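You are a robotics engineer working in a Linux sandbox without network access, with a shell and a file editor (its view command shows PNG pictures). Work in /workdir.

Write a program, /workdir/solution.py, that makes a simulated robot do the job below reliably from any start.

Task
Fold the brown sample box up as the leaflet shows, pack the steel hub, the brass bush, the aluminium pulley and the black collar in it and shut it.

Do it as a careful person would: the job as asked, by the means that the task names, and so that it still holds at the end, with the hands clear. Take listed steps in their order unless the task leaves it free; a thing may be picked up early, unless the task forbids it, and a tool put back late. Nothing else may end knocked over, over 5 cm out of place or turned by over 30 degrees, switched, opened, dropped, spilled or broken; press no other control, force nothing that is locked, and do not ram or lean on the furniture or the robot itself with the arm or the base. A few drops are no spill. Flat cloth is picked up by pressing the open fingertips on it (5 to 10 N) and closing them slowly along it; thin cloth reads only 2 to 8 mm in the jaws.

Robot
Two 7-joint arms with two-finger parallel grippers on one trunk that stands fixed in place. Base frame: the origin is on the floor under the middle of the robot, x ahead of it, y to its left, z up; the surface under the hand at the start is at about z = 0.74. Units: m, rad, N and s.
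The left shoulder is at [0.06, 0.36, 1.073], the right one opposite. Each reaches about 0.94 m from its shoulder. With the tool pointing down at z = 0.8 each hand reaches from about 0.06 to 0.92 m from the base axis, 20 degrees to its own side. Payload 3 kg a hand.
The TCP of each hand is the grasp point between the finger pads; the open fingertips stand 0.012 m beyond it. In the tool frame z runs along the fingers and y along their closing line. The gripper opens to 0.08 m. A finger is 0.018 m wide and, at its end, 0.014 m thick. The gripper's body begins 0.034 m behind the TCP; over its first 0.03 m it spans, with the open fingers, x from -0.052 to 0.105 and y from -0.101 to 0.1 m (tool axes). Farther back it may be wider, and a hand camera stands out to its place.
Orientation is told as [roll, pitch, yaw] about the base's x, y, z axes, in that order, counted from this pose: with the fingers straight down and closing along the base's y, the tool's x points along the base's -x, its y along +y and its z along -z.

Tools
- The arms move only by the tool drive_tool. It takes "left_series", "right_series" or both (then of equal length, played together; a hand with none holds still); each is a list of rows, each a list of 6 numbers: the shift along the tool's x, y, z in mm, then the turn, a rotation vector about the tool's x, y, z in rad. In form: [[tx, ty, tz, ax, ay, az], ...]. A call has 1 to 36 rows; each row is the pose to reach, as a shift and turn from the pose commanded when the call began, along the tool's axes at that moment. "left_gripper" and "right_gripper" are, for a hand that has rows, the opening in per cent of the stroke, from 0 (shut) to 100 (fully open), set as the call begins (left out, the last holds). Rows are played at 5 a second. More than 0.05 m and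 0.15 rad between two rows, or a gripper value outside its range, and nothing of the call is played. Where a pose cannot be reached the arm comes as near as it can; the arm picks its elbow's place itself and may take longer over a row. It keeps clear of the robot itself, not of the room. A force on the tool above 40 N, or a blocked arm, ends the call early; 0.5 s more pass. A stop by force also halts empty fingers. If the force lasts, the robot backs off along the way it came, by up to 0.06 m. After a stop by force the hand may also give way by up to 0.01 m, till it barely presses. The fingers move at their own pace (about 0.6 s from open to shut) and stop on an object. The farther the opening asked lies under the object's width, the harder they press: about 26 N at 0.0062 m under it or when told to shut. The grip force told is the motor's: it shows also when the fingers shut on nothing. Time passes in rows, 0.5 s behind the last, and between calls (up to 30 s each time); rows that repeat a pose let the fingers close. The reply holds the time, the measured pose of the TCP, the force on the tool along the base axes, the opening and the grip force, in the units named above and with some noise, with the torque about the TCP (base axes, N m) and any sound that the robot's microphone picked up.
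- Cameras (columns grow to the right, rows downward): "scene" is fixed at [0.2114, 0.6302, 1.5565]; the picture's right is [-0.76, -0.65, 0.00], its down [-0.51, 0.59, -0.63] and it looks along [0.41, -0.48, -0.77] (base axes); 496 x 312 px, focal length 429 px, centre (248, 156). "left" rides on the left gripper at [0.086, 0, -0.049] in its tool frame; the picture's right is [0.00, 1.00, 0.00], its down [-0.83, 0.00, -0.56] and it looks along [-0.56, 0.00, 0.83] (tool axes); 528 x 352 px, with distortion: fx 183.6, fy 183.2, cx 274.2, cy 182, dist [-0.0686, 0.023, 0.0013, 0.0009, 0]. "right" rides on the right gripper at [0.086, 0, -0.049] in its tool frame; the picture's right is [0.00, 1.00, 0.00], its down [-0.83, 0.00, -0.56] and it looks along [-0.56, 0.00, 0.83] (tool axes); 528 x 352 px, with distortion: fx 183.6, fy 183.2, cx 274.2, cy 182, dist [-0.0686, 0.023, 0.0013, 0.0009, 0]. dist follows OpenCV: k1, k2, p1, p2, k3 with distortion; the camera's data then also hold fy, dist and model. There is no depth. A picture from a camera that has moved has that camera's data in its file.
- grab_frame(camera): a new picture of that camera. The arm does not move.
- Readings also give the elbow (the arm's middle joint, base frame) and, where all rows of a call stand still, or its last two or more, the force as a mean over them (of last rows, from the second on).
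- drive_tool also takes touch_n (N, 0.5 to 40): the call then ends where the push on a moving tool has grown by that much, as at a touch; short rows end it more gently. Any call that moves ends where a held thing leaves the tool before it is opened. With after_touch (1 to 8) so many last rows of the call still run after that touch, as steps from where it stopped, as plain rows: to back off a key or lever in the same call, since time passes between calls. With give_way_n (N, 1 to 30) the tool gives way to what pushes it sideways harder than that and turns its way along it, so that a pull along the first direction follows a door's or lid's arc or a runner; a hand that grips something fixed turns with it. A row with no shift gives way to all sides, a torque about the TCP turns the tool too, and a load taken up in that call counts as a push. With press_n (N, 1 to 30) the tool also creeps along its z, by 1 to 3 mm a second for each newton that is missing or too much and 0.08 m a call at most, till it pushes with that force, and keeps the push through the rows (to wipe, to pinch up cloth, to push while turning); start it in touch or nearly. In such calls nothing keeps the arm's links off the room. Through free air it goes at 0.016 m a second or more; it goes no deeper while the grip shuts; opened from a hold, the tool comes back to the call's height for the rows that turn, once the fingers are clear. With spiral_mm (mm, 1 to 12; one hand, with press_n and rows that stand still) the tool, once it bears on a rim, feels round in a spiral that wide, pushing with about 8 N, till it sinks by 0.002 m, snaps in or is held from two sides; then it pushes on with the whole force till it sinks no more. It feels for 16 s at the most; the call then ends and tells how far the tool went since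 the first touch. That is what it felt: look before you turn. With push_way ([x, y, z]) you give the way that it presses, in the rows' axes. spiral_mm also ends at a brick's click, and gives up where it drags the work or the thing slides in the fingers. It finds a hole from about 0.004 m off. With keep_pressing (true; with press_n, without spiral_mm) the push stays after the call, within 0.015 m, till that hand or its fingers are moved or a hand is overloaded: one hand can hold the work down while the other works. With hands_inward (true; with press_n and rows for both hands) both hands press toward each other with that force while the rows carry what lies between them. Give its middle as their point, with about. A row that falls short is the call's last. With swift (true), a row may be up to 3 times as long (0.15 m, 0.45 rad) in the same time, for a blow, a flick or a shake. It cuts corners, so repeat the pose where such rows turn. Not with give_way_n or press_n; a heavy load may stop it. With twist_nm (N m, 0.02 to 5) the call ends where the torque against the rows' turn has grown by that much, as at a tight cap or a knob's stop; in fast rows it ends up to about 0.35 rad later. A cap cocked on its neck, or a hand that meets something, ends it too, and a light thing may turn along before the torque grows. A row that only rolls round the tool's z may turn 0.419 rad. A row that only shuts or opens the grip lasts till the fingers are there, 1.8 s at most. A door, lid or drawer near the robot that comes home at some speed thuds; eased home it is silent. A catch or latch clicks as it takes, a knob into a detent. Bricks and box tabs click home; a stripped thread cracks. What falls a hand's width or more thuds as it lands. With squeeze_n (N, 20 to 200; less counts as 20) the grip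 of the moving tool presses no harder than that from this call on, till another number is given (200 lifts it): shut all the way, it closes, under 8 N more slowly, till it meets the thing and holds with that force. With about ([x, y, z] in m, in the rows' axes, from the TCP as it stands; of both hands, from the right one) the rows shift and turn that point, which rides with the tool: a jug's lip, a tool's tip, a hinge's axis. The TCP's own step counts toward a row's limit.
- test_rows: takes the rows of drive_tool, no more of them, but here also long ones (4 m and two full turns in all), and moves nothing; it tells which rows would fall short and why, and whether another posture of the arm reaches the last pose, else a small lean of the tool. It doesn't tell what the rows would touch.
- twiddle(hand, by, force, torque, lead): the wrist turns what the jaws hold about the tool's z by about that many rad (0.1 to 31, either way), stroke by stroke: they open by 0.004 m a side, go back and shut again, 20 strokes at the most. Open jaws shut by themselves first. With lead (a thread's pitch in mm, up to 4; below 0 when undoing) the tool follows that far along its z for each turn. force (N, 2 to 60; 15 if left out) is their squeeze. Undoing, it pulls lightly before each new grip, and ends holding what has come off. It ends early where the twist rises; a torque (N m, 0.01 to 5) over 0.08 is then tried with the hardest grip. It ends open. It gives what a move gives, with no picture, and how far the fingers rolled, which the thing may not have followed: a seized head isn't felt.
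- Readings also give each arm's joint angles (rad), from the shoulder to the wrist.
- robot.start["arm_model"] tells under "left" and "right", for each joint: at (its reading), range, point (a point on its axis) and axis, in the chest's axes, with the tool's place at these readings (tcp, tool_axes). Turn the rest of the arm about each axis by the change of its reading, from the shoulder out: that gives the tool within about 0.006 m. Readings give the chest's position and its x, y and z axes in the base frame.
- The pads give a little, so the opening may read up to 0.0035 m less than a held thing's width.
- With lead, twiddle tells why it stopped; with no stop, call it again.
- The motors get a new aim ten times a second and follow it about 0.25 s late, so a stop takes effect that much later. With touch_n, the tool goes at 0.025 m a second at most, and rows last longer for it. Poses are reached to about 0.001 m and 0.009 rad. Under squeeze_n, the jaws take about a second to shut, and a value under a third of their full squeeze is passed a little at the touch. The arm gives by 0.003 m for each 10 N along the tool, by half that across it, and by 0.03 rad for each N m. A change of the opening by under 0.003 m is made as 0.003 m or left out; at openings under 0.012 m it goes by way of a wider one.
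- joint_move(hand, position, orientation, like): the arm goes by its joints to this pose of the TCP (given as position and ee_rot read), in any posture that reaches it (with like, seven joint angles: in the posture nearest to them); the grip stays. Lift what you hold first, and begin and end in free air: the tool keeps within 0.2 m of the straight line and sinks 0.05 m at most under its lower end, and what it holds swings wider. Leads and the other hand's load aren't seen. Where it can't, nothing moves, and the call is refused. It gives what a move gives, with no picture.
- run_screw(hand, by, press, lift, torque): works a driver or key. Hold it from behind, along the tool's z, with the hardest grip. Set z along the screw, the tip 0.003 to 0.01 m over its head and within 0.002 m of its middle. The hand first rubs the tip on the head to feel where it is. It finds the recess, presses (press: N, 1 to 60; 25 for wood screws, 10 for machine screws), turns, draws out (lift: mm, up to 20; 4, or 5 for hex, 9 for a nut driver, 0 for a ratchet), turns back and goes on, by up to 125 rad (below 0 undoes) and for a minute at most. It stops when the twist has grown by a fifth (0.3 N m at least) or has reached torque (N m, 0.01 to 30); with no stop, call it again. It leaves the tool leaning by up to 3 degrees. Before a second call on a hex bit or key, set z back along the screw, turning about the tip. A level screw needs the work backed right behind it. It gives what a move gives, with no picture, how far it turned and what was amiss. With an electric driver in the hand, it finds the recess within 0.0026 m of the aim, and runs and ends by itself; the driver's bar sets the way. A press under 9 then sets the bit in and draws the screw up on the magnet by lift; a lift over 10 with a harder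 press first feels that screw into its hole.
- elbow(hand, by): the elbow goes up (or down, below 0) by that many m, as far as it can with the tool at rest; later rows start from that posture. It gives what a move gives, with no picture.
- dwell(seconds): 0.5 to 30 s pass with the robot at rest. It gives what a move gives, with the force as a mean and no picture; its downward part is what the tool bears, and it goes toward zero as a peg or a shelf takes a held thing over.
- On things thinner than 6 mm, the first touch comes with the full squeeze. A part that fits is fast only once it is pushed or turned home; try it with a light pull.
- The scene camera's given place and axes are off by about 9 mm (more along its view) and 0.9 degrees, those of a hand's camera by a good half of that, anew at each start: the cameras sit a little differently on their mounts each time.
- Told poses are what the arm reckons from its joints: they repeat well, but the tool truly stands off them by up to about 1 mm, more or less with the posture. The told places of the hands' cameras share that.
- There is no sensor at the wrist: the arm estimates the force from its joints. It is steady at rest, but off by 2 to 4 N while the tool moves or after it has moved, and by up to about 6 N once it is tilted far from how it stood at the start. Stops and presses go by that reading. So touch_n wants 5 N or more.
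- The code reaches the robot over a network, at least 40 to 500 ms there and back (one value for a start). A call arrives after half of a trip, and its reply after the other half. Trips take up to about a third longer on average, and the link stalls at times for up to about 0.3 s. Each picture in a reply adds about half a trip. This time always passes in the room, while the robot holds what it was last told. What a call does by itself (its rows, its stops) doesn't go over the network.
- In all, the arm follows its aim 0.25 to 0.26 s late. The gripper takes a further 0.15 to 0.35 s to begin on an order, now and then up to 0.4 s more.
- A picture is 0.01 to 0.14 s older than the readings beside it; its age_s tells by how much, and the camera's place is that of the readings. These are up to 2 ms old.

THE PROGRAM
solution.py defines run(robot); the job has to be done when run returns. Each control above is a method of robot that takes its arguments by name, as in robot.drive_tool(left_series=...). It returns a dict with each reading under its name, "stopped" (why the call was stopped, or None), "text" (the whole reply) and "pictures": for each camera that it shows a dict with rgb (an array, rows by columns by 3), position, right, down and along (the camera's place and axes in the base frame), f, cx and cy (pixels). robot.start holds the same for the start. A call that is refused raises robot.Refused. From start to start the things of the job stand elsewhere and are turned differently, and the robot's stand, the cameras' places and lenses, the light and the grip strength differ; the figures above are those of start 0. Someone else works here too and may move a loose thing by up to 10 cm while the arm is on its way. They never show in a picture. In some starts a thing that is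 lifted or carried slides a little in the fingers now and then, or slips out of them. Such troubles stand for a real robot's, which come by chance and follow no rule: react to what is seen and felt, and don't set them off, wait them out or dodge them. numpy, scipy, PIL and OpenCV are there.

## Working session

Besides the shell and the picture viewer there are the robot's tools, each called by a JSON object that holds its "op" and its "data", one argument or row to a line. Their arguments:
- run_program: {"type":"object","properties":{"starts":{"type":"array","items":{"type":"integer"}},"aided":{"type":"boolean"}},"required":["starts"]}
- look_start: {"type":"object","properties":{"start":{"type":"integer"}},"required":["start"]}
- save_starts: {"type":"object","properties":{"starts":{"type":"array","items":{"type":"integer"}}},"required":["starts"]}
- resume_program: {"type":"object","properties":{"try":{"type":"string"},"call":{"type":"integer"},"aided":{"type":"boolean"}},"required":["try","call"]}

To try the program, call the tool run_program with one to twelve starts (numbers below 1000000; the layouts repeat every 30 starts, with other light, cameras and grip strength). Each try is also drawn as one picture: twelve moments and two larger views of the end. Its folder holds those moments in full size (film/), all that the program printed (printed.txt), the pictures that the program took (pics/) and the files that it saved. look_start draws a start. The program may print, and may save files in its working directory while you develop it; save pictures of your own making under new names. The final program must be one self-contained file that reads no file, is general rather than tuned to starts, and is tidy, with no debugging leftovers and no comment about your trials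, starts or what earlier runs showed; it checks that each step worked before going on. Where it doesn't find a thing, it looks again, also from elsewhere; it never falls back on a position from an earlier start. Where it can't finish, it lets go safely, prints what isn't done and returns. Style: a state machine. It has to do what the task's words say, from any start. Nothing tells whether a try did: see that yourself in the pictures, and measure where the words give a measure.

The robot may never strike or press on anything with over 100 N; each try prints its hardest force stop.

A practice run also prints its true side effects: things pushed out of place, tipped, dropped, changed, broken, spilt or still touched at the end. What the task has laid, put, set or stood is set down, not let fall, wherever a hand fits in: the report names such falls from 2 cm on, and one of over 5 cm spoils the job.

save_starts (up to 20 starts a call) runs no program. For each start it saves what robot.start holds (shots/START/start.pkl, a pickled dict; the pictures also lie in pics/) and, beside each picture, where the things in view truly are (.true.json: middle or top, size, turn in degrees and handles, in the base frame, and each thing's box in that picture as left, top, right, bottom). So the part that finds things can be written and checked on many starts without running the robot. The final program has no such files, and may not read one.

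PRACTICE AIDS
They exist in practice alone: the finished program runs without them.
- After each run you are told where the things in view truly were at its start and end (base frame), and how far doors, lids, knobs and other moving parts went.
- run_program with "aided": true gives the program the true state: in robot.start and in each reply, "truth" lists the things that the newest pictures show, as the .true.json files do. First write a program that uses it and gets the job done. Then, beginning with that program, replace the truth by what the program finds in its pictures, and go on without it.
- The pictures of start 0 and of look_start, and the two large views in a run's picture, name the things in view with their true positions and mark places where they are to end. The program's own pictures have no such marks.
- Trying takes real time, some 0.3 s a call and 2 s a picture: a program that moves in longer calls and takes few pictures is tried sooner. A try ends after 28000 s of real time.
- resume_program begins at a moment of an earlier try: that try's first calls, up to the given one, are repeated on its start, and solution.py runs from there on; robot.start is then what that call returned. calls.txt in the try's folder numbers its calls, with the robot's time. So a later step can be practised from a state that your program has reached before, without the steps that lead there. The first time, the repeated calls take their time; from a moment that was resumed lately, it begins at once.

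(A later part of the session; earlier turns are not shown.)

```bash
cd /workdir && ls && wc -l src/* && cat mk.sh && cat src/f_plan.py
```

```text
__pycache__
at.sh
dev.py
ed.py
eye.py
fing.pkl
kin.py
last.sh
lay.py
lib.py
mk.sh
mkprobe.sh
pics
probe.py
runs
shots
solution.py
src
start0
steps.py
tr.sh
v
vis.py
x.py
   84 src/a_geometry.py
  112 src/b_box.py
  188 src/c_vision.py
  141 src/d_bench.py
  216 src/e_arms.py
  153 src/f_plan.py
  338 src/g_folds.py
  387 src/h_job.py
 1619 total
#!/bin/bash
# ./mk.sh final | ./mk.sh dev 'OPT=..;OPT=..' [patch.py]
cd /workdir; cat src/[a-z]_*.py > solution.py
if [ "$1" = dev ]; then cat dev.py >> solution.py; echo "TRUE_ANGLES=False;STOP=None;RESUME=None;TRIES=0;$2" >> solution.py; [ -n "$3" ] && cat $3 >> solution.py; fi
python3 -c "exec(open('solution.py').read())"
# ---------------------------------------------------------------- where to work

class Stage:
    """A way for the box to lie while it is worked on. All points are in the box frame."""

    def __init__(self, yaw, centre, on_table, in_air, wrists, zone):
        self.yaw = yaw
        self.centre = np.array(centre, float)    # the point that should lie midway between the arms
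        self.on_table = np.array(on_table)       # these need table under them
        self.in_air = np.array(in_air)           # these must keep clear of what stands on the table
        self.wrists = wrists                     # these must be within reach
        self.zone = np.array(zone, float)        # no part may lie within these

    def best_place(self, bench):
        """The pose of the box (x, y, yaw) that leaves the widest margins."""
        origins = GRID[::2, ::2].reshape(-1, 2)
        turn = flat(0, 0, self.yaw)

        def placed(points):
            return origins[:, None] + carry(turn, points)

        margins = [bench.margin(placed(self.on_table)), bench.room(placed(self.in_air))]
        margins += [reach_margin(hand, placed(points)) + 15 for hand, points in self.wrists.items()]
        offset = np.abs(placed([self.centre])[:, 0] - (520, 45)) @ (0.04, 0.15)
        return (*origins[(np.minimum(np.hstack(margins).min(axis=1), 22) - offset).argmax()], self.yaw)


TRAY_STAGE = Stage(
    yaw=-25, centre=(0, 0),
    on_table=[(-150, 15), (-150, -45), (55, -195), (-55, -195)],
    in_air=[(240, 15), (215, 113), (135, 262), (80, 310)],
    wrists={'left': [(150, 113), (-150, 113), (-145, 0)], 'right': [(145, 15), (150, -113), (0, -185)]},
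    zone=[(165, 60), (135, -135), (60, -205), (-60, -205), (-135, -135), (-165, 60), (-122, 250), (-66, 307),
          (66, 307), (122, 250)])
LID_STAGE = Stage(
    yaw=-35, centre=(0, 196),
    on_table=[(-70, -70), (70, -70), (-137, 177), (0, 322)],
    in_air=[(222, 207), (150, 307), (100, 400)],
    wrists={'left': [(-130, 207), (0, 455), (0, 60)], 'right': [(130, 207), (0, -139), (40, 160)]},
    zone=[(95, -95), (-95, -95), (-155, 170), (-155, 250), (-60, 335), (60, 335), (155, 250), (155, 170)])

MIDDLE = np.array([0.0, 62.0])                   # of the flat blank

# Where two fingertips can press on the card to drag it: (point, bearing of the line between them,
# creases that must be flat).
DRAG_SPOTS = [
    ((0, 287), 0, ('back', 'lid', 'flap')),
    ((104, 147), 90, ('right side', 'right wing')),
    ((-104, 147), 90, ('left side', 'left wing')),
    ((0, -100), 0, ('left side', 'right side', 'front')),
    ((0, 205), 0, ('back', 'lid')),
]


def footprint(box):
    """Points of the box's rims as seen from above, in the box frame."""
    return edge_points(panel_frames({**box, 'x': 0, 'y': 0, 'yaw': 0}), slice(None, None, 3))[:, :2]


def route(box, goal, bench):
    """Frames that lead the box to a pose in small steps, giving way to what stands on the table."""
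    outline = footprint(box)
    turn = (goal[2] - box['yaw'] + 270) % 360 - 270
    start, end = carry(box_frame(box), MIDDLE), carry(flat(*goal), MIDDLE)
    count = 1 + int(max(abs(turn) / 6, np.linalg.norm(end - start) / 25))
    frames = [box_frame(box)]
    for share in np.arange(1, count) / count:
        pose = flat(*(start + share * (end - start)), box['yaw'] + share * turn) @ flat(*-MIDDLE)
        while bench.room(carry(pose, outline)).min() < 25 and bench.margin(carry(pose, MIDDLE)) > 90:
            pose = flat(-4, 0) @ pose
        frames.append(pose)
    return frames + [flat(*goal)]


def choose_drag(box, frames, bench):
    """The hold that takes the box farthest along a route: (hand, point, azimuth in the box frame, frames)."""
    best, best_count = None, 1
    for hand in HANDS:
        for point, line, creases in DRAG_SPOTS:
            if max(abs(box[name]) for name in creases) > 8:
                continue
            for azimuth in (line + 90, line - 90):
                count = 0
                for pose in frames:
                    place = pose @ flat(*point, azimuth)
                    if (bench.margin(carry(place, [(0, 47), (0, -47)])).min() < 20
                            or bench.room(carry(place, HAND_OUTLINE)).min() < 10
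                            or reach_margin(hand, place[:2, 3]) < 15
                            or turn_margin(hand, bearing(place[:, 0])) < 35
                            or apart(frames[0], pose)[1] > 65):
                        break
                    count += 1
                if count > best_count:
                    best, best_count = (hand, point, azimuth, frames[:count]), count
    if best is None:
        raise Setback('there is no hold on the box to drag it by')
    return best


def parking_place(bench, busy, others, start):
    """A free place for a part; `busy` maps the distance from where the box will be worked on."""
    margins = [bench.margins - 35, bench.rooms - 70, busy - 32, reach_margin('right', GRID)]
    margins += [(np.linalg.norm(GRID - other, axis=-1) - 62) for other in others]
    slack = np.min(margins, axis=0)
    far_side = np.maximum(GRID[..., 1], 0)
    score = np.minimum(slack, 14) - 0.01 * np.linalg.norm(GRID - start, axis=-1) - 0.03 * far_side
    return GRID[np.unravel_index(score.argmax(), score.shape)]


def place_inside(radius, others):
    """A place on the box's floor with room for a part and for the fingers at its sides."""
    places = lattice(48, 1.5)
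    x, y = places.T
    gaps = [64 - radius - np.abs(x), y + 60 - radius, 33 - y]
    for other_radius, other in others:
        gaps.append(np.linalg.norm(places - other, axis=1) - radius - other_radius)
        gaps += [np.linalg.norm(places + (side * (radius + 10), 0) - other, axis=1) - 10 - other_radius
                 for side in (-1, 1)]
    off_corner = np.hypot(np.abs(x) - 36, np.abs(y + 1.5) - 28.5)
    return places[(np.minimum(np.min(gaps, axis=0), 4) - 0.02 * off_corner).argmax()]


def grasp_lean(place):
    """How far the right wrist has to lean back toward its shoulder to reach a place."""
    distance = np.linalg.norm(place - SHOULDER['right'])
    return min(0.28 * (distance - 765), 33) if distance > 785 else 0.0


def grasp_attitude(place, lean, others, box, bench):
    """The attitude in which the right hand has most room to take or leave a part."""
    rims = edge_points(panel_frames(box))
    walls = rims[rims[:, 2] > 30, :2]

    def room(azimuth):
        hand = flat(*place, azimuth)
        body, fingers = carry(hand, HAND_OUTLINE), carry(hand, [(0, y) for y in (-47, -32, 32, 47)])
        gaps = [bench.room(body).min(), turn_margin('right', azimuth) - 35]
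        gaps += [np.linalg.norm(fingers - other, axis=1).min() - 34 for other in others]
        gaps.append(np.linalg.norm(fingers[:, None] - rims[:, :2], axis=-1).min() + 5)
        if len(walls):
            gaps.append(np.linalg.norm(body[:, None] - walls, axis=-1).min() - 25)
        return min(*gaps, 20) - 0.02 * abs(azimuth - 240)

    outward = 360 + bearing(place - SHOULDER['right'])
    azimuth = max(outward + np.arange(-20, 21, 10) if lean else range(120, 420, 10), key=room)
    return attitude(azimuth, *-lean * unit(azimuth))


def round_part(base, rotation, place):
    """For each height of the fingers' lowest edge, the pose with the jaws round an upright part."""
    return lambda height: tool(base, rotation, (*place, height + np.abs(rotation[2]) @ CAMERA_EDGE), (0, 0, 0))
```

```bash
cd /workdir && cat src/g_folds.py
```

```text
# ---------------------------------------------------------------- folding

class Folder:
    """The hand motions that fold the card. `base` is always the box frame.

    A crease springs back by about two fifths, so it is bent far beyond its place and held there.
    """

    SETTING_TIME = 10

    def __init__(self, arms):
        self.arms = arms
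        self.level = dict.fromkeys(HANDS, 0.6)   # the height at which each hand last felt the table

    def hold_down(self, hand, base, place, azimuth, lean=0.0, newtons=22, width=56):
        """Keeps the card from sliding, with two fingertips that hover over it."""
        def pose_at(height):
            return self.holder(base, place, azimuth, lean, height)

        self.arms.fly({hand: pose_at(30)}, jaws={hand: width})
        self.arms.press(hand, pose_at, CARD + self.level[hand], newtons)

    @staticmethod
    def holder(base, place, azimuth, lean, height):
        return tool(base, attitude(azimuth, *lean * unit(azimuth)), (*place, height), CAMERA_EDGE if lean else TIP)

    @staticmethod
    def fingers(edge, span, first, second, lean):
        """Puts the backs of the two fingertips at (outward, height) from a crease, leaning outward."""
        (x1, z1), (x2, z2) = first, second
        rotation = spin(Z, np.degrees((x2 - x1) / span)) @ spin(X, np.degrees((z1 - z2) / span)) @ attitude(0, lean)
        return tool(edge, rotation, ((x1 + x2) / 2, 0, (z1 + z2) / 2 + 0.31 * max(lean, 0)), BACK_EDGE)

    def feel_edge(self, hand, edge, length, width, newtons, lead):
        """Slides the first finger along the table against the card's edge; gives how far in it aims."""
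        arms, span = self.arms, width + 20

        def slide(x):
            arms.move({hand: self.fingers(edge, span, (x, level - 0.7), (x + lead, level + 0.8), -2)}, CREEP)

        def hover(height):
            return self.fingers(edge, span, (length + 5, height), (length + 5 + lead, height), -2)

        arms.fly({hand: hover(30)}, jaws={hand: width})
        arms.move({hand: hover(self.level[hand] + 3.5)}, WARY)
        arms.move({hand: hover(self.level[hand] - 2.5)}, CREEP)
        level = self.level[hand] = carry(arms.pose(hand), BACK_EDGE)[2]
        slide(length + 5)
        x = length - 1
        for _ in range(7):
            slide(x)
            lacking = newtons - edge[:3, 0] @ arms.force(hand)
            if lacking < 1:
                return x
            x -= min(2, lacking / 1.5)
        raise Setback('the edge of the card was not felt')

    def lift_edge(self, hand, edge, length, width=32):
        """Raises a flat panel: the fingers take turns to rub its edge upward, then swing it up."""
        lead = 5
        x = self.feel_edge(hand, edge, length, width, 14, lead)
        low, high = self.level[hand] + 1.5, self.level[hand] + 5

        def at(first, second, lean):
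            return self.fingers(edge, width + 20, first, second, lean)

        def first_lifts(x, lean):
            return [at((x, high), (x + lead, low), lean), at((x, high), (x, low), lean),
                    at((x + lead, high), (x, low), lean)]

        def second_lifts(x, lean):
            return [at((x + lead, low), (x, high), lean), at((x, low), (x, high), lean),
                    at((x, low), (x + lead, high), lean)]

        def swung(x, angle):
            dx, dz = length * (unit(angle) - (cos(12), 10 / length))
            return at((x + lead + dx, high + dz), (x + dx, low + dz), 5)

        self.arms.move({hand: first_lifts(x - 0.3, -2) + second_lifts(x - 1.2, 5) + first_lifts(x - 2, 5)}, CREEP, 0.85)
        self.arms.move({hand: [swung(x - 1.5, angle) for angle in np.linspace(np.degrees(10 / length), 50, 12)]}, 1.5)
        self.arms.move({hand: [at((length + 12, z), (length + 12, z), 0) for z in (15, 45)]}, BRISK)

    def fold_panel(self, worker, edge, length, angle, top, base, *hold):
        """One hand holds the card down while the other raises a panel and, given a `top`, creases it."""
        holder = OTHER[worker]
        for height in (100, 50):
            self.arms.fly({holder: self.holder(base, *hold, height),
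                           worker: tool(edge, attitude(0), (length + 25, 0, height))})
        self.hold_down(holder, base, *hold)
        if angle < 12:
            self.lift_edge(worker, edge, length)
        if top:
            self.crease({worker: edge}, length, max(angle, 15), top, 32)
        self.arms.rise(100, step=BRISK)

    def crease(self, edges, length, start, top, width):
        """Bends raised panels from `start` to `top` degrees; `edges` holds a crease's frame for each hand.

        One hand leans away from the hand that holds the box. Two hands stay upright until the panels
        are, or the box would ride up on them; then the first bends while the second backs the box.
        """
        def poses(hands, *places):
            return {hand: [tool(edges[hand], attitude(0, lean), (x, 0, z), BACK_EDGE) for x, z, lean in places]
                    for hand in hands}

        def on_edge(angle, squeeze):
            return length * cos(angle) + 1.5 * sin(angle) - squeeze, max(4, length * sin(angle) - 10), 0

        def on_face(angle):
            radius, over = 8 + 0.515 * length, max(angle - 90, 0)
            return (radius * cos(angle) + 1.5 * sin(angle) - 2,
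                    1.5 + radius * sin(angle) - 1.5 * cos(angle) - over / 30, np.clip(over / 2, least_lean, 20))

        arms, start, least_lean = self.arms, min(start, 55), 15 if len(edges) == 1 else 0
        outside = on_edge(start - 5, -8)
        arms.fly({hand: path[0] for hand, path in poses(edges, (outside[0], 80, 0)).items()},
                 jaws=dict.fromkeys(edges, width))
        arms.move(poses(edges, outside, on_edge(start, -3)), WARY)
        arms.move(poses(edges, *(on_edge(angle, 4) for angle in np.linspace(start, 60, 6))), 1.0)
        arms.move(poses(edges, on_face(80), on_face(90)), SLOW)
        for hand in list(edges)[1:]:
            arms.move(poses([hand], (10, 25, 0), (10, 7, 0), (0, 7, 0)), SLOW)
        for hand in edges:
            arms.move(poses([hand], *map(on_face, np.linspace(90, top, 7))), SLOW)
        arms.wait(self.SETTING_TIME)
        arms.move(poses(edges, *map(on_face, np.linspace(top, 80, 6)), (length - 10, 32, 0), (length - 5, 90, 0)), WARY)

    def set_sides(self, edges):
        """Nudges the sides to a slight outward lean, at which the ears prop the fold of the front wall."""
        def poses(*places):
            return {hand: [tool(edge, attitude(0), (x, 0, z), BACK_EDGE) for x, z in places]
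                    for hand, edge in edges.items()}

        self.arms.fly({hand: path[0] for hand, path in poses((30, 80)).items()}, jaws=dict.fromkeys(edges, 70))
        self.arms.move(poses((30, 36), (18, 36)), WARY)
        self.arms.move(poses((6.5, 36)), 1.5, rest=2)
        self.arms.move(poses((30, 36), (30, 90)), WARY)

    def turn_ears(self, base, end, ears, top):
        """Swings the ears at the front (end -1) or back (end 1) inward; `ears` holds (sign, angle of its side)."""
        worker = 'right' if end < 0 else 'left'
        held_at = (0, 160 if end < 0 else -115)

        def pushing(sign, side, angle, height=11.0, gap=0.0):
            along, outward = unit(angle + 90) * (sign, end), unit(angle) * (sign, end)
            lean = np.interp(angle, (40, 90), (14, 2))
            crease = np.array([sign * (HALF_X + 9.5 * cos(side) / sin(side)), end * EAR_Y])
            return tool(base, attitude(bearing(outward), *lean * outward),
                        (*(crease + 40 * along + (1.5 + gap) * outward), height + 0.16 * lean), BACK_EDGE)

        self.arms.fly({OTHER[worker]: self.holder(base, held_at, -90 * end, 0, 100),
                       worker: pushing(*ears[0], 0, 90, 30)}, jaws={worker: 0})
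        self.hold_down(OTHER[worker], base, held_at, -90 * end, newtons=16, width=STROKE)
        for ear in ears:
            self.arms.fly({worker: pushing(*ear, 0, 70, 30)})
            self.arms.move({worker: [pushing(*ear, 0, gap=30), pushing(*ear, 0, gap=8)]}, WARY)
            self.arms.move({worker: [pushing(*ear, angle) for angle in np.linspace(0, top, 34)]}, 4.0)
            self.arms.wait(self.SETTING_TIME)
            self.arms.move({worker: [pushing(*ear, angle) for angle in np.linspace(top, 70, 10)]
                            + [pushing(*ear, 70, 70)]}, BRISK)
        self.arms.rise(100, step=BRISK)

    @staticmethod
    def on_inner_wall(front, top, inner, along):
        """A point on the outer face of the inner wall, as (distance before the box's middle, height)."""
        slope = front + top + inner
        return ((HALF_Y, CARD / 2) + WALL * unit(front) + WALL_TOP * unit(front + top)
                + along * unit(slope) + CARD / 2 * unit(slope - 90))

    def raise_front(self, base):
        """Lifts the front wall by the edge of the inner wall and gives its creases a first bend."""
        arms, edge, length = self.arms, base @ flat(0, 0, -90), 179.5

        def on_edge(angle):
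            x, z = self.on_inner_wall(angle, 0.46 * angle, 0.46 * angle, INNER) + (squeeze, 0)
            z, lead = self.level['right'] - 0.7 + max(0, z - 4), 4 * max(0, 1 - angle / 25)
            return self.fingers(edge, 100, (x + lead, z + lead), (x, z), -2)

        def at(*places):
            return [tool(edge, attitude(0), (x, 0, z), BACK_EDGE) for x, z in places]

        arms.fly({'left': self.holder(base, (0, 160), 90, 0, 100), 'right': tool(edge, attitude(0), (195, 0, 100))})
        self.hold_down('left', base, (0, 160), 90, newtons=18, width=STROKE)
        x = self.feel_edge('right', edge, length, STROKE, 8, 4)
        squeeze, low = x - length, self.level['right'] - 0.7
        arms.move({'right': [self.fingers(edge, 100, (x + first, low + 4), (x + second, low), -2)
                             for first, second in ((0, 4), (0, 0), (4, 0))]}, CREEP)
        arms.move({'right': [on_edge(angle) for angle in np.linspace(1.5, 32, 16)]}, 3.0)
        for x in (118, 95):
            arms.move({'right': at((x, 73))}, 3.0)
            arms.wait(self.SETTING_TIME / 2)
        arms.move({'right': at((150, 73), (160, 100))}, 10.0)
        arms.rise(100, step=BRISK)

    @staticmethod
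    def over_front(base, inner_finger, height, width):
        """The right hand across the front wall, its inner finger that far before the box's middle."""
        return tool(base, attitude(0, -4), (0, -inner_finger - width / 2, height))

    def roll_front(self, base, box):
        """Rolls the inner wall over the ears with one finger and clamps it against the front wall."""
        arms = self.arms

        def pushing(front, top, inner, back=0.0, up=0.0):
            slope = front + top + inner
            x, z = self.on_inner_wall(front, top, inner, 36)
            return self.over_front(base, x + 7 + 7 * sin(slope) * abs(sin(slope)) + back,
                                   z + 7 * abs(sin(slope) * cos(slope)) + up, 48)

        rest = box['front'] - 5, box['top'], box['inner']
        arms.fly({'left': self.holder(base, (0, 160), 90, 0, 100), 'right': pushing(*rest, back=20, up=55)},
                 jaws={'right': 48})
        self.hold_down('left', base, (0, 160), 90, newtons=18, width=STROKE)
        arms.move({'right': pushing(*rest, back=15)}, WARY)
        arms.move({'right': [pushing(*angles) for angles in (rest, (62, 40, 3), (75, 48, 8), (88, 55, 12))]}, 4.0)
        arms.move({'right': [pushing(89, 65, 13), pushing(89, 75, 15)]}, SLOW)
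        arms.move({'right': [self.over_front(base, 40, 45, 48), self.over_front(base, 40, 38, 48)]}, SLOW)
        arms.move({'right': self.over_front(base, 42, 38, 36)}, SLOW, jaws={'right': 36}, rest=2)
        arms.move({'right': self.over_front(base, 42, 22, 36)}, SLOW)
        for width in (28, 21, 15):
            arms.move({'right': self.over_front(base, 78.3 - width, 20, width)}, SLOW, jaws={'right': width}, rest=2)

    def press_front(self, base, latched=False):
        """The jaws guide the double wall without gripping it, while the palm presses its tabs home."""
        arms, clicks, level = self.arms, self.arms.clicks, self.level['right']

        def at(height, width=10.0):
            return self.over_front(base, 78.3 - width, height, width)

        width = 10.0
        for _ in range(10):
            arms.move({'right': at(level + 13, 14.5)}, SLOW, jaws={'right': 14.5}, rest=2)
            arms.move({'right': at(level + 12)}, SLOW, jaws={'right': width}, rest=4)
            if arms.grip_force('right') > 7:
                width += 0.3
            elif arms.width('right') > 10.8:
                width -= 0.3
            else:
                arms.press('right', at, level + 8, 26)
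                if latched or arms.clicks > clicks:
                    break
        arms.move({'right': at(level + 13)}, SLOW, jaws={'right': 18}, rest=2)
        arms.rise(100, ['right'], WARY)
        arms.rise(100, step=BRISK)

    @staticmethod
    def on_lid(back, lid, along, off=CARD / 2):
        """A point outside the lid, as (y, height)."""
        return (HALF_Y, CARD / 2) + WALL * unit(back) + along * unit(back + lid) + off * unit(back + lid - 90)

    def raise_back(self, base):
        """Tips the tray to get a finger under the lid, and creases the back wall upright."""
        arms = self.arms

        def under(y, height):
            return tool(base, attitude(-90, 0, 40), (0, y, height), CAMERA_EDGE)

        def lifting(*angles):
            return [under(*self.on_lid(back, lid, 126)) for back, lid in angles]

        pinch = tool(base, attitude(0), (0, -73.3, 12))
        tipped = base @ pivot(np.array([0, -78.0, 0]), X, 10) @ np.linalg.inv(base) @ frame(origin=(0, 0, 1)) @ pinch
        arms.fly({'right': frame(origin=(0, 0, 65)) @ pinch, 'left': under(320, 90)}, jaws={'right': 40, 'left': 0})
        arms.move({'right': pinch, 'left': under(312, 30)}, WARY)
        arms.grip('right', 0, squeeze_n=40)
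        if not 6 < arms.width('right') < 13:
            raise Setback('the front wall was not gripped')
        arms.move({'right': tipped}, turn=1.2)
        arms.move({'left': [under(290, 17), under(254, 17)]}, WARY)
        arms.move({'right': pinch, 'left': under(254, 19)}, turn=1.2)
        arms.move({'left': lifting((3, 5), (10, 9), (20, 12), (35, 13), (50, 13), (65, 13), (80, 12), (90, 12))}, 8.0)
        arms.wait(self.SETTING_TIME)
        arms.move({'left': lifting((75, 5), (60, 0), (45, 0), (28, 0)) + [under(320, 110)]}, 15.0)
        arms.grip('right', 14.5)
        self.press_front(base, latched=True)

    def shut_lid(self, base, box):
        """Swings the lid over with the left hand and tucks its flap in with the right."""
        arms, width = self.arms, 60

        def fork(back, lid, along, gap=0.0):
            """The forward finger of the left hand on the lid."""
            rotation, normal = attitude(180, 0, 40), np.array([0, *unit(back + lid - 90)])
            place = (0, *self.on_lid(back, lid, along)) + normal * (gap + 7 * abs(normal @ rotation[:, 1]))
            return tool(base, rotation, place, (0, -width / 2 - 7, 12))

        def astride(lid):
            """One finger of the left hand behind the back wall and the other on the lid."""
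            behind = np.array([HALF_Y + 1.7, 38])
            front = min((self.on_lid(90, lid, along) for along in np.arange(30, 70, 0.1)),
                        key=lambda point: abs(np.linalg.norm(point - behind) - width))
            return tool(base, attitude(180, 0, 180 - bearing(front - behind) % 360), (0, *(front + behind) / 2))

        def finger(y, height, point=BACK_EDGE):
            return tool(base, attitude(-90, 0, -18), (0, y, height), point)

        def on_flap(lid, flap, off=CARD / 2):
            slope = 90 + lid + flap
            return finger(*(self.on_lid(90, lid, LID, 0) + 25 * unit(slope) + off * unit(slope - 90)))

        rest, bent = box['back'] - 5, max(box['lid'] - 5, 0)
        arms.fly({'right': finger(-74, 80, CAMERA_EDGE), 'left': fork(rest, bent, 200, 60)},
                 jaws={'right': 56, 'left': width})
        arms.press('right', lambda height: finger(-74, height, CAMERA_EDGE), 52, 18)
        arms.fly({'left': fork(rest, bent, 126, 15)})
        swing = [(back, min(12, 3 + (back - rest) / 2), 126) for back in np.linspace(rest + 2, 80, 4)]
        arms.move({'left': [fork(back, max(lid, bent), along)
                            for back, lid, along in swing + [(90, 14, 124), (90, 32, 115)]]}, WARY)
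        arms.move({'right': [finger(-74, 57, CAMERA_EDGE), finger(-150, 70, CAMERA_EDGE)]}, WARY)
        arms.move({'right': finger(-130, 110)}, jaws={'right': 0})
        arms.move({'left': [fork(90, max(lid, bent), along) for lid, along in ((42, 100), (52, 80), (59, 66))]}, 3.0)
        gives = dict.fromkeys(HANDS, np.zeros(3))
        arms.strain({'left': astride(60)}, gives)
        arms.move({'right': on_flap(60, box['flap'], 16)}, 10.0)
        arms.move({'right': on_flap(60, box['flap'])}, SLOW)
        for lid, flap in ((61, 80), (63, 95), (67, 102), (72, 103), (77, 103)):
            arms.strain({'left': astride(lid), 'right': on_flap(lid, flap)}, gives)
        arms.move({'right': finger(-95, 62)}, SLOW)
        arms.move({'right': finger(-150, 90)}, BRISK)
        for lid in (83, 88):
            arms.strain({'left': astride(lid)}, gives)
        arms.wait(self.SETTING_TIME)
        arms.move({'left': tool(base, attitude(180, 0, 12), (0, 60, 75))}, SLOW)
        arms.rise(120)

    def level_lid(self, base):
        """Presses the front of the shut lid down until it is flush with the walls."""
        def above(height):
            return tool(base, attitude(-90), (0, -40, height))

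        self.arms.fly({'right': above(110)}, jaws={'right': STROKE})
        self.arms.move({'right': above(70)}, WARY)
        self.arms.move({'right': above(self.level['right'] + WALL + CARD - 1)}, 1.0)
        self.arms.wait(self.SETTING_TIME)
        self.arms.move({'right': above(65)}, 1.0)
        self.arms.rise(120)
```

```bash
cd /workdir && cat src/h_job.py
```

```text
# ---------------------------------------------------------------- the job

class Job:
    """A state machine. Each state is a method that checks its own work and gives the next state."""

    TRIES = 5
    SURVEY_PLACES = {'left': (410, 260, 450), 'right': (410, -200, 450)}
    STEPS = {
        'survey': 'finding the blank',
        'lay_blank': 'laying the blank ready',
        'fold_sides': 'folding the sides up',
        'fold_ears': 'turning the ears in',
        'fold_front': 'folding the front wall up',
        'lock_front': 'locking the inner wall',
        'fold_wings': 'folding the wings',
        'fold_flap': 'folding the flap',
        'fold_back': 'folding the back wall up',
        'pack': 'packing the parts',
        'shut': 'shutting the lid',
    }

    def __init__(self, robot):
        self.robot = robot
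        self.arms = Arms(robot)
        self.folder = Folder(self.arms)
        self.cameras = {hand: Camera() for hand in HANDS}
        self.box = self.bench = None
        self.places = {}         # the pose of the box for each stage

    def run(self, state='survey'):
        setbacks = dict.fromkeys(self.STEPS, 0)
        while state:
            try:
                state = getattr(self, state)()
            except (Setback, self.robot.Refused) as setback:
                print(f'Setback while {self.STEPS[state]}: {setback}')
                setbacks[state] += 1
                self.withdraw()
                if setbacks[state] >= self.TRIES:
                    undone = list(self.STEPS.values())[list(self.STEPS).index(state):]
                    print('Not done:', ', '.join(undone))
                    return
        print('The box is folded, packed and shut.')

    def withdraw(self):
        """Sets down what is held and backs the hands out along their fingers, one that bears on the box last."""
        arms = self.arms
        try:
            if arms.carrying and arms.width('right') > 20:
                lowered = frame(origin=(0, 0, 15 - arms.aim['right'][2, 3])) @ arms.aim['right']
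                arms.play({'right': lowered}, SLOW, touch_n=8)
            arms.carrying = False
            for hand in sorted(HANDS, key=lambda hand: arms.force(hand)[2]):
                if arms.aim[hand][2, 3] < 200:
                    if arms.width(hand) > 2:
                        arms.play({hand: arms.aim[hand]}, jaws={hand: np.clip(arms.width(hand) + 8, 48, STROKE)}, rest=3)
                    arms.play({hand: arms.aim[hand] @ frame(origin=(0, 0, -70))}, 8.0)
            arms.play({hand: frame(origin=(0, side * 70, 60)) @ arms.aim[hand]
                       for hand, side in zip(HANDS, (1, -1))}, 20.0)
        except Setback as setback:
            print(f'The hands stay where they are: {setback}')

    # ---- looking

    @property
    def base(self):
        return box_frame(self.box)

    def view(self, hand):
        return View(self.cameras[hand], self.robot.grab_frame(camera=hand)['pictures'][hand])

    def views_from(self, poses):
        self.arms.fly(poses, jaws=dict.fromkeys(poses, STROKE))
        return [self.view(hand) for hand in poses]

    def views_from_above(self):
        self.arms.rise(160)
        self.arms.fly({hand: tool(TABLE, attitude(180), place) for hand, place in self.SURVEY_PLACES.items()},
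                      jaws=dict.fromkeys(HANDS, STROKE))
        for hand in HANDS:
            self.arms.untwist(hand)
        return [self.view(hand) for hand in HANDS]

    def look_from_above(self, *creases):
        views = self.views_from_above()
        self.box, fit = locate(views, self.box, creases)
        if fit < 0.2:
            raise Setback('the box was not seen')
        return views

    def look(self, *creases):
        """Measures the box's pose and the named creases, from its ends or, once the lid is up, from its sides."""
        if self.arms.is_twisted():
            self.views_from_above()
        if self.box['back'] < 20:
            stands = {'left': (90, (0, 260, 170)), 'right': (-90, (0, -120, 170))}
        else:
            self.arms.rise(190)
            stands = {'left': (180, (-120, 40, 190)), 'right': (0, (120, 40, 190))}
        views = self.views_from({hand: tool(self.base, attitude(azimuth), place)
                                 for hand, (azimuth, place) in stands.items()})
        self.box, fit = locate(views, self.box, creases)
        if fit < 0.5:
            self.look_from_above(*creases)

    def verify(self, creases, expected, least, most=180):
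        """Looks whether creases that were just folded have come to rest where they should."""
        self.box.update(dict.fromkeys(creases, expected))
        self.look(*creases)
        for name in creases:
            if not least <= self.box[name] <= most:
                raise Setback(f'the {name} stands at {self.box[name]:.0f} degrees')

    def calibrate(self):
        """Finds how the cameras sit on the hands, from views of the flat blank from all round."""
        views = self.views_from_above()
        for hand in HANDS:
            home = self.arms.aim[hand]
            side = 1 if hand == 'left' else -1
            for azimuth, shift, height in ((180, (0, -110), 220), (180, (0, 110), 170), (180 - 90 * side, (0, 0), 200),
                                           (180 - 170 * side, (0, 0), 240)):
                place = carry(self.base, MIDDLE) + (shift[0], side * shift[1]) + 30 * unit(azimuth)
                place[1] = side * max(side * place[1], -90)
                while (self.bench.room(carry(flat(*place, azimuth), HAND_OUTLINE)).min() < 10
                       or np.linalg.norm(place - SHOULDER[hand]) > 700) and place[0] > 380:
                    place[0] -= 10
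                views += self.views_from({hand: tool(TABLE, attitude(azimuth), (*place, height))})
            self.arms.fly({hand: home})
        self.box, _ = locate(views[:2], self.box)
        self.box, fit = refine(views, self.box, POSE, list(self.cameras.values()), (10, 6, 3, 2))
        if fit < 0.6:
            raise Setback('the views of the blank do not agree')

    # ---- moving things about

    def take(self, place, others):
        """Picks up the part that lies near a place with the right hand; gives its radius and the hand's lean."""
        for _ in range(5):
            lean = grasp_lean(place)
            rotation = grasp_attitude(place, lean, others, self.box, self.bench)
            if self.box['back'] > 20:
                self.arms.rise(150, ['right'])
                self.arms.fly({'right': round_part(TABLE, rotation, place)(150)})
            found = fit_part(*self.views_from({'right': round_part(TABLE, rotation, place)(90)}), place + lattice(36, 2))
            if found is None:
                raise Setback('the part is not where it was seen')
            (name, place), moved = found, np.linalg.norm(found[1] - place)
            if moved < 8 and self.grasp(PARTS[name][0], round_part(TABLE, rotation, place)):
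                return PARTS[name][0], lean
        raise Setback(f'the {name} could not be gripped')

    def grasp(self, radius, pose_at):
        """Closes the right hand on a part and lifts it a little; if that fails, leaves it and gives False."""
        arms = self.arms
        arms.move({'right': pose_at(60)}, jaws={'right': 2 * radius + 18})
        arms.move({'right': pose_at(11)}, WARY)
        if arms.force('right')[2] < 10:
            arms.move({'right': pose_at(self.folder.level['right'] + 3.5)}, SLOW)
            arms.grip('right', 0, squeeze_n=40)
            if abs(arms.width('right') + 1.5 - 2 * radius) < 3:
                arms.carrying = True
                arms.move({'right': pose_at(16)}, 3.0)
                return True
            arms.grip('right', 2 * radius + 18)
        arms.move({'right': pose_at(60)}, WARY)
        return False

    def put(self, radius, pose_at, floor):
        """Sets the held part down on a floor of that height."""
        arms, height = self.arms, floor + self.folder.level['right'] + 3
        arms.move({'right': pose_at(height + 12)}, WARY)
        arms.move({'right': pose_at(height)}, 0.8)
        arms.carrying = False
        arms.grip('right', 2 * radius + 5)
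        arms.move({'right': pose_at(height + 25)}, WARY)
        arms.rise(110, ['right'])

    def busy_map(self, frames=()):
        """The distance from where the box will be worked on, or dragged along these frames."""
        return distance_to(covered([carry(flat(*pose), stage.zone) for stage, pose in self.places.items()]
                                   + [carry(pose, footprint(self.box)) for pose in frames]))

    def park(self, place, others, busy):
        """Moves a part to a free place within easy reach, and gives that place."""
        goal = parking_place(self.bench, busy, others, place)
        radius, lean = self.take(place, others)
        at_goal = round_part(TABLE, grasp_attitude(goal, lean, others, self.box, self.bench), goal)
        height = 35 if self.box['front'] < 20 else 70
        self.arms.rise(height + 12, ['right'], BRISK)
        self.arms.fly({'right': at_goal(height)})
        self.put(radius, at_goal, 0.0)
        return goal

    def clear_table(self, frames):
        """Parks the parts that lie in the box's way or almost out of reach."""
        busy = self.busy_map(frames[1:])
        for _ in range(4):
            parts = spot_parts(self.look_from_above(), self.box, self.bench)
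            in_the_way = [number for number, place in enumerate(parts)
                          if look_up(busy, place) < 28 or grasp_lean(place)]
            if not in_the_way:
                return
            for number in sorted(in_the_way, key=lambda number: parts[number][1]):
                parts[number] = self.park(parts[number], parts[:number] + parts[number + 1:], busy)
        raise Setback('a part keeps lying in the way')

    def find_parts(self):
        """The places of the parts on the table; if none shows from above, both hands look from elsewhere."""
        parts = spot_parts(self.look_from_above(), self.box, self.bench)
        for shift in ((130, 100, -90), (130, -160, -90), (-40, -160, -90)):
            if parts:
                return parts
            parts = spot_parts(self.views_from({hand: tool(TABLE, attitude(180), np.add(place, shift))
                                                for hand, place in self.SURVEY_PLACES.items()}), self.box, self.bench)
        return parts

    def pack_part(self, place, others, inside):
        """Takes a part from the table into the box; gives its radius and its place there."""
        if grasp_lean(place):
            place = self.park(place, others, self.busy_map())
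        radius, _ = self.take(place, others)
        goal = place_inside(radius, inside)

        def in_box(height):
            return tool(self.base, attitude(-90), (*goal, height))

        self.arms.rise(80, ['right'], BRISK)
        beside_lid = carry(np.linalg.inv(self.base), place)[1] - 30
        if beside_lid > 0:
            self.arms.move({'right': frame(origin=-beside_lid * self.base[:3, 1]) @ self.arms.aim['right']})
        self.arms.fly({'right': in_box(68)})
        self.put(radius, in_box, CARD)
        return radius, goal

    def drag(self, frames):
        hand, point, azimuth, frames = choose_drag(self.box, frames, self.bench)

        def on_card(pose, height):
            return tool(pose, attitude(azimuth), (*point, height))

        self.arms.fly({hand: on_card(frames[0], 110)}, jaws={hand: STROKE})
        self.arms.move({hand: on_card(frames[0], 55)}, BRISK)
        height = self.arms.press(hand, lambda z: on_card(frames[0], z), CARD + self.folder.level[hand], 19)
        self.arms.play({hand: [on_card(pose, height) for pose in frames]}, 2.5, 1.5)
        self.arms.rise(60, [hand], WARY)
        reached = self.arms.aim[hand] @ np.linalg.inv(on_card(TABLE, 48))
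        self.box.update(x=reached[0, 3], y=reached[1, 3], yaw=bearing(reached[:, 0]))

    def is_laid(self, stage, shift, turn):
        distance, angle = apart(self.base @ flat(*stage.centre), flat(*self.places[stage]) @ flat(*stage.centre))
        return distance < shift and angle < turn

    def lay(self, stage):
        """Drags the box to its place for a stage."""
        for _ in range(10):
            if self.is_laid(stage, 10, 3):
                return
            self.clear_table(route(self.box, self.places[stage], self.bench))
            self.drag(route(self.box, self.places[stage], self.bench))
            self.look_from_above()
        raise Setback('the box would not slide to its place')

    def get_ready(self, stage, *creases):
        """Looks at the box, and brings it back if it has left its place."""
        self.look(*creases)
        if not self.is_laid(stage, 25, 7):
            self.lay(stage)
            self.look(*creases)

    def pair(self, offset, y):
        """For each hand the frame of its crease of a pair, with x across the panel."""
        return {hand: self.base @ flat(sign * offset, y, 90 - 90 * sign) for hand, sign in zip(HANDS, (-1, 1))}

    # ---- the states

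    def survey(self):
        views = self.views_from_above()
        self.box = find_blank(views)
        self.bench = Bench(views, self.box)
        self.calibrate()
        self.bench = Bench(views, self.box)
        self.places = {stage: stage.best_place(self.bench) for stage in (TRAY_STAGE, LID_STAGE)}
        return 'lay_blank'

    def lay_blank(self):
        self.look_from_above()
        self.lay(TRAY_STAGE)
        self.calibrate()
        return 'fold_sides'

    def fold_sides(self):
        sides = ('left side', 'right side')
        self.get_ready(TRAY_STAGE, *sides)
        for hand, sign, side in zip(HANDS, (-1, 1), sides):
            if self.box[side] < 12:
                self.folder.fold_panel(hand, self.pair(HALF_X, 0)[hand], SIDE, 0, None,
                                       self.base, (-sign * 40, sign * 30), sign * 90, 19)
                self.verify([side], 22, 12)
        self.folder.crease(self.pair(HALF_X, 0), SIDE, min(self.box[side] for side in sides), 148, 70)
        self.verify(sides, 86, 72, 100)
        return 'fold_ears'

    def fold_ears(self):
        for end, word in ((-1, 'front'), (1, 'back')):
            names = [f'{hand} {word} ear' for hand in HANDS]
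            self.get_ready(TRAY_STAGE, *names)
            ears = [(sign, self.box[f'{hand} side']) for hand, sign in (('right', 1), ('left', -1))
                    if self.box[f'{hand} {word} ear'] < 70]
            if ears:
                self.folder.turn_ears(self.base, end, ears, 142)
                self.verify(names, 85, 70)
                self.box.update(dict.fromkeys(names, 85))
        return 'fold_front'

    def fold_front(self):
        self.get_ready(TRAY_STAGE, 'front', 'left side', 'right side')
        if self.box['front'] < 18:
            self.folder.set_sides(self.pair(HALF_X, 0))
            self.folder.raise_front(self.base)
            self.box.update({'top': 27, 'left side': 84, 'right side': 84})
            self.verify(['front'], 30, 18)
        return 'lock_front'

    def lock_front(self):
        locked = {'front': 90, 'top': 80, 'inner': 99, 'left side': 89, 'right side': 89,
                  'left front ear': 90, 'right front ear': 90}
        self.get_ready(TRAY_STAGE, 'front', 'top', 'inner')
        if self.box['front'] < 82:
            self.folder.roll_front(self.base, self.box)
            self.folder.press_front(self.base)
            self.box.update(locked)
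            self.verify(['front'], 90, 82)
        self.box.update(locked)
        return 'fold_wings'

    def fold_wings(self):
        self.get_ready(LID_STAGE, 'left wing', 'right wing')
        for hand, sign in zip(HANDS, (-1, 1)):
            wing = f'{hand} wing'
            if self.box[wing] < 87:
                self.folder.fold_panel(hand, self.pair(WING_X, 207)[hand], WING, self.box[wing], 156,
                                       self.base, (-sign * 52, 207), 90 + 90 * sign, 14)
                self.verify([wing], 93, 87)
        return 'fold_flap'

    def fold_flap(self):
        self.get_ready(LID_STAGE, 'flap')
        if self.box['flap'] < 48:
            self.folder.fold_panel('left', self.base @ flat(0, FLAP_Y, 90), FLAP, self.box['flap'], 97,
                                   self.base, (0, 150), -90, 0)
            self.verify(['flap'], 58, 48)
        return 'fold_back'

    def fold_back(self):
        self.get_ready(LID_STAGE, 'back')
        if self.box['back'] < 25:
            self.folder.raise_back(self.base)
            self.verify(['back'], 42, 25)
        return 'pack'

    def pack(self):
        for _ in range(4):
            self.look('back')
            self.arms.fly({'left': tool(TABLE, attitude(180), self.SURVEY_PLACES['left'])})
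            inside = parts_inside(*self.views_from({'right': tool(self.base, attitude(-90), (0, 20, 130))}), self.base)
            if len(inside) == len(PARTS):
                return 'shut'
            parts = self.find_parts()
            if not parts:
                raise Setback('a part was not found')
            while parts and len(inside) < len(PARTS):
                inside.append(self.pack_part(parts.pop(0), parts, inside))
        raise Setback('not all parts are seen in the box')

    def shut(self):
        self.look('back', 'lid')
        if self.box['back'] + self.box['lid'] < 165:
            self.folder.shut_lid(self.base, self.box)
            self.box.update(back=88, flap=88)
            self.verify(['lid'], 90, 77)
        self.folder.level_lid(self.base)
        self.verify(['lid'], 92, 87)
        return None


def run(robot):
    Job(robot).run()
```

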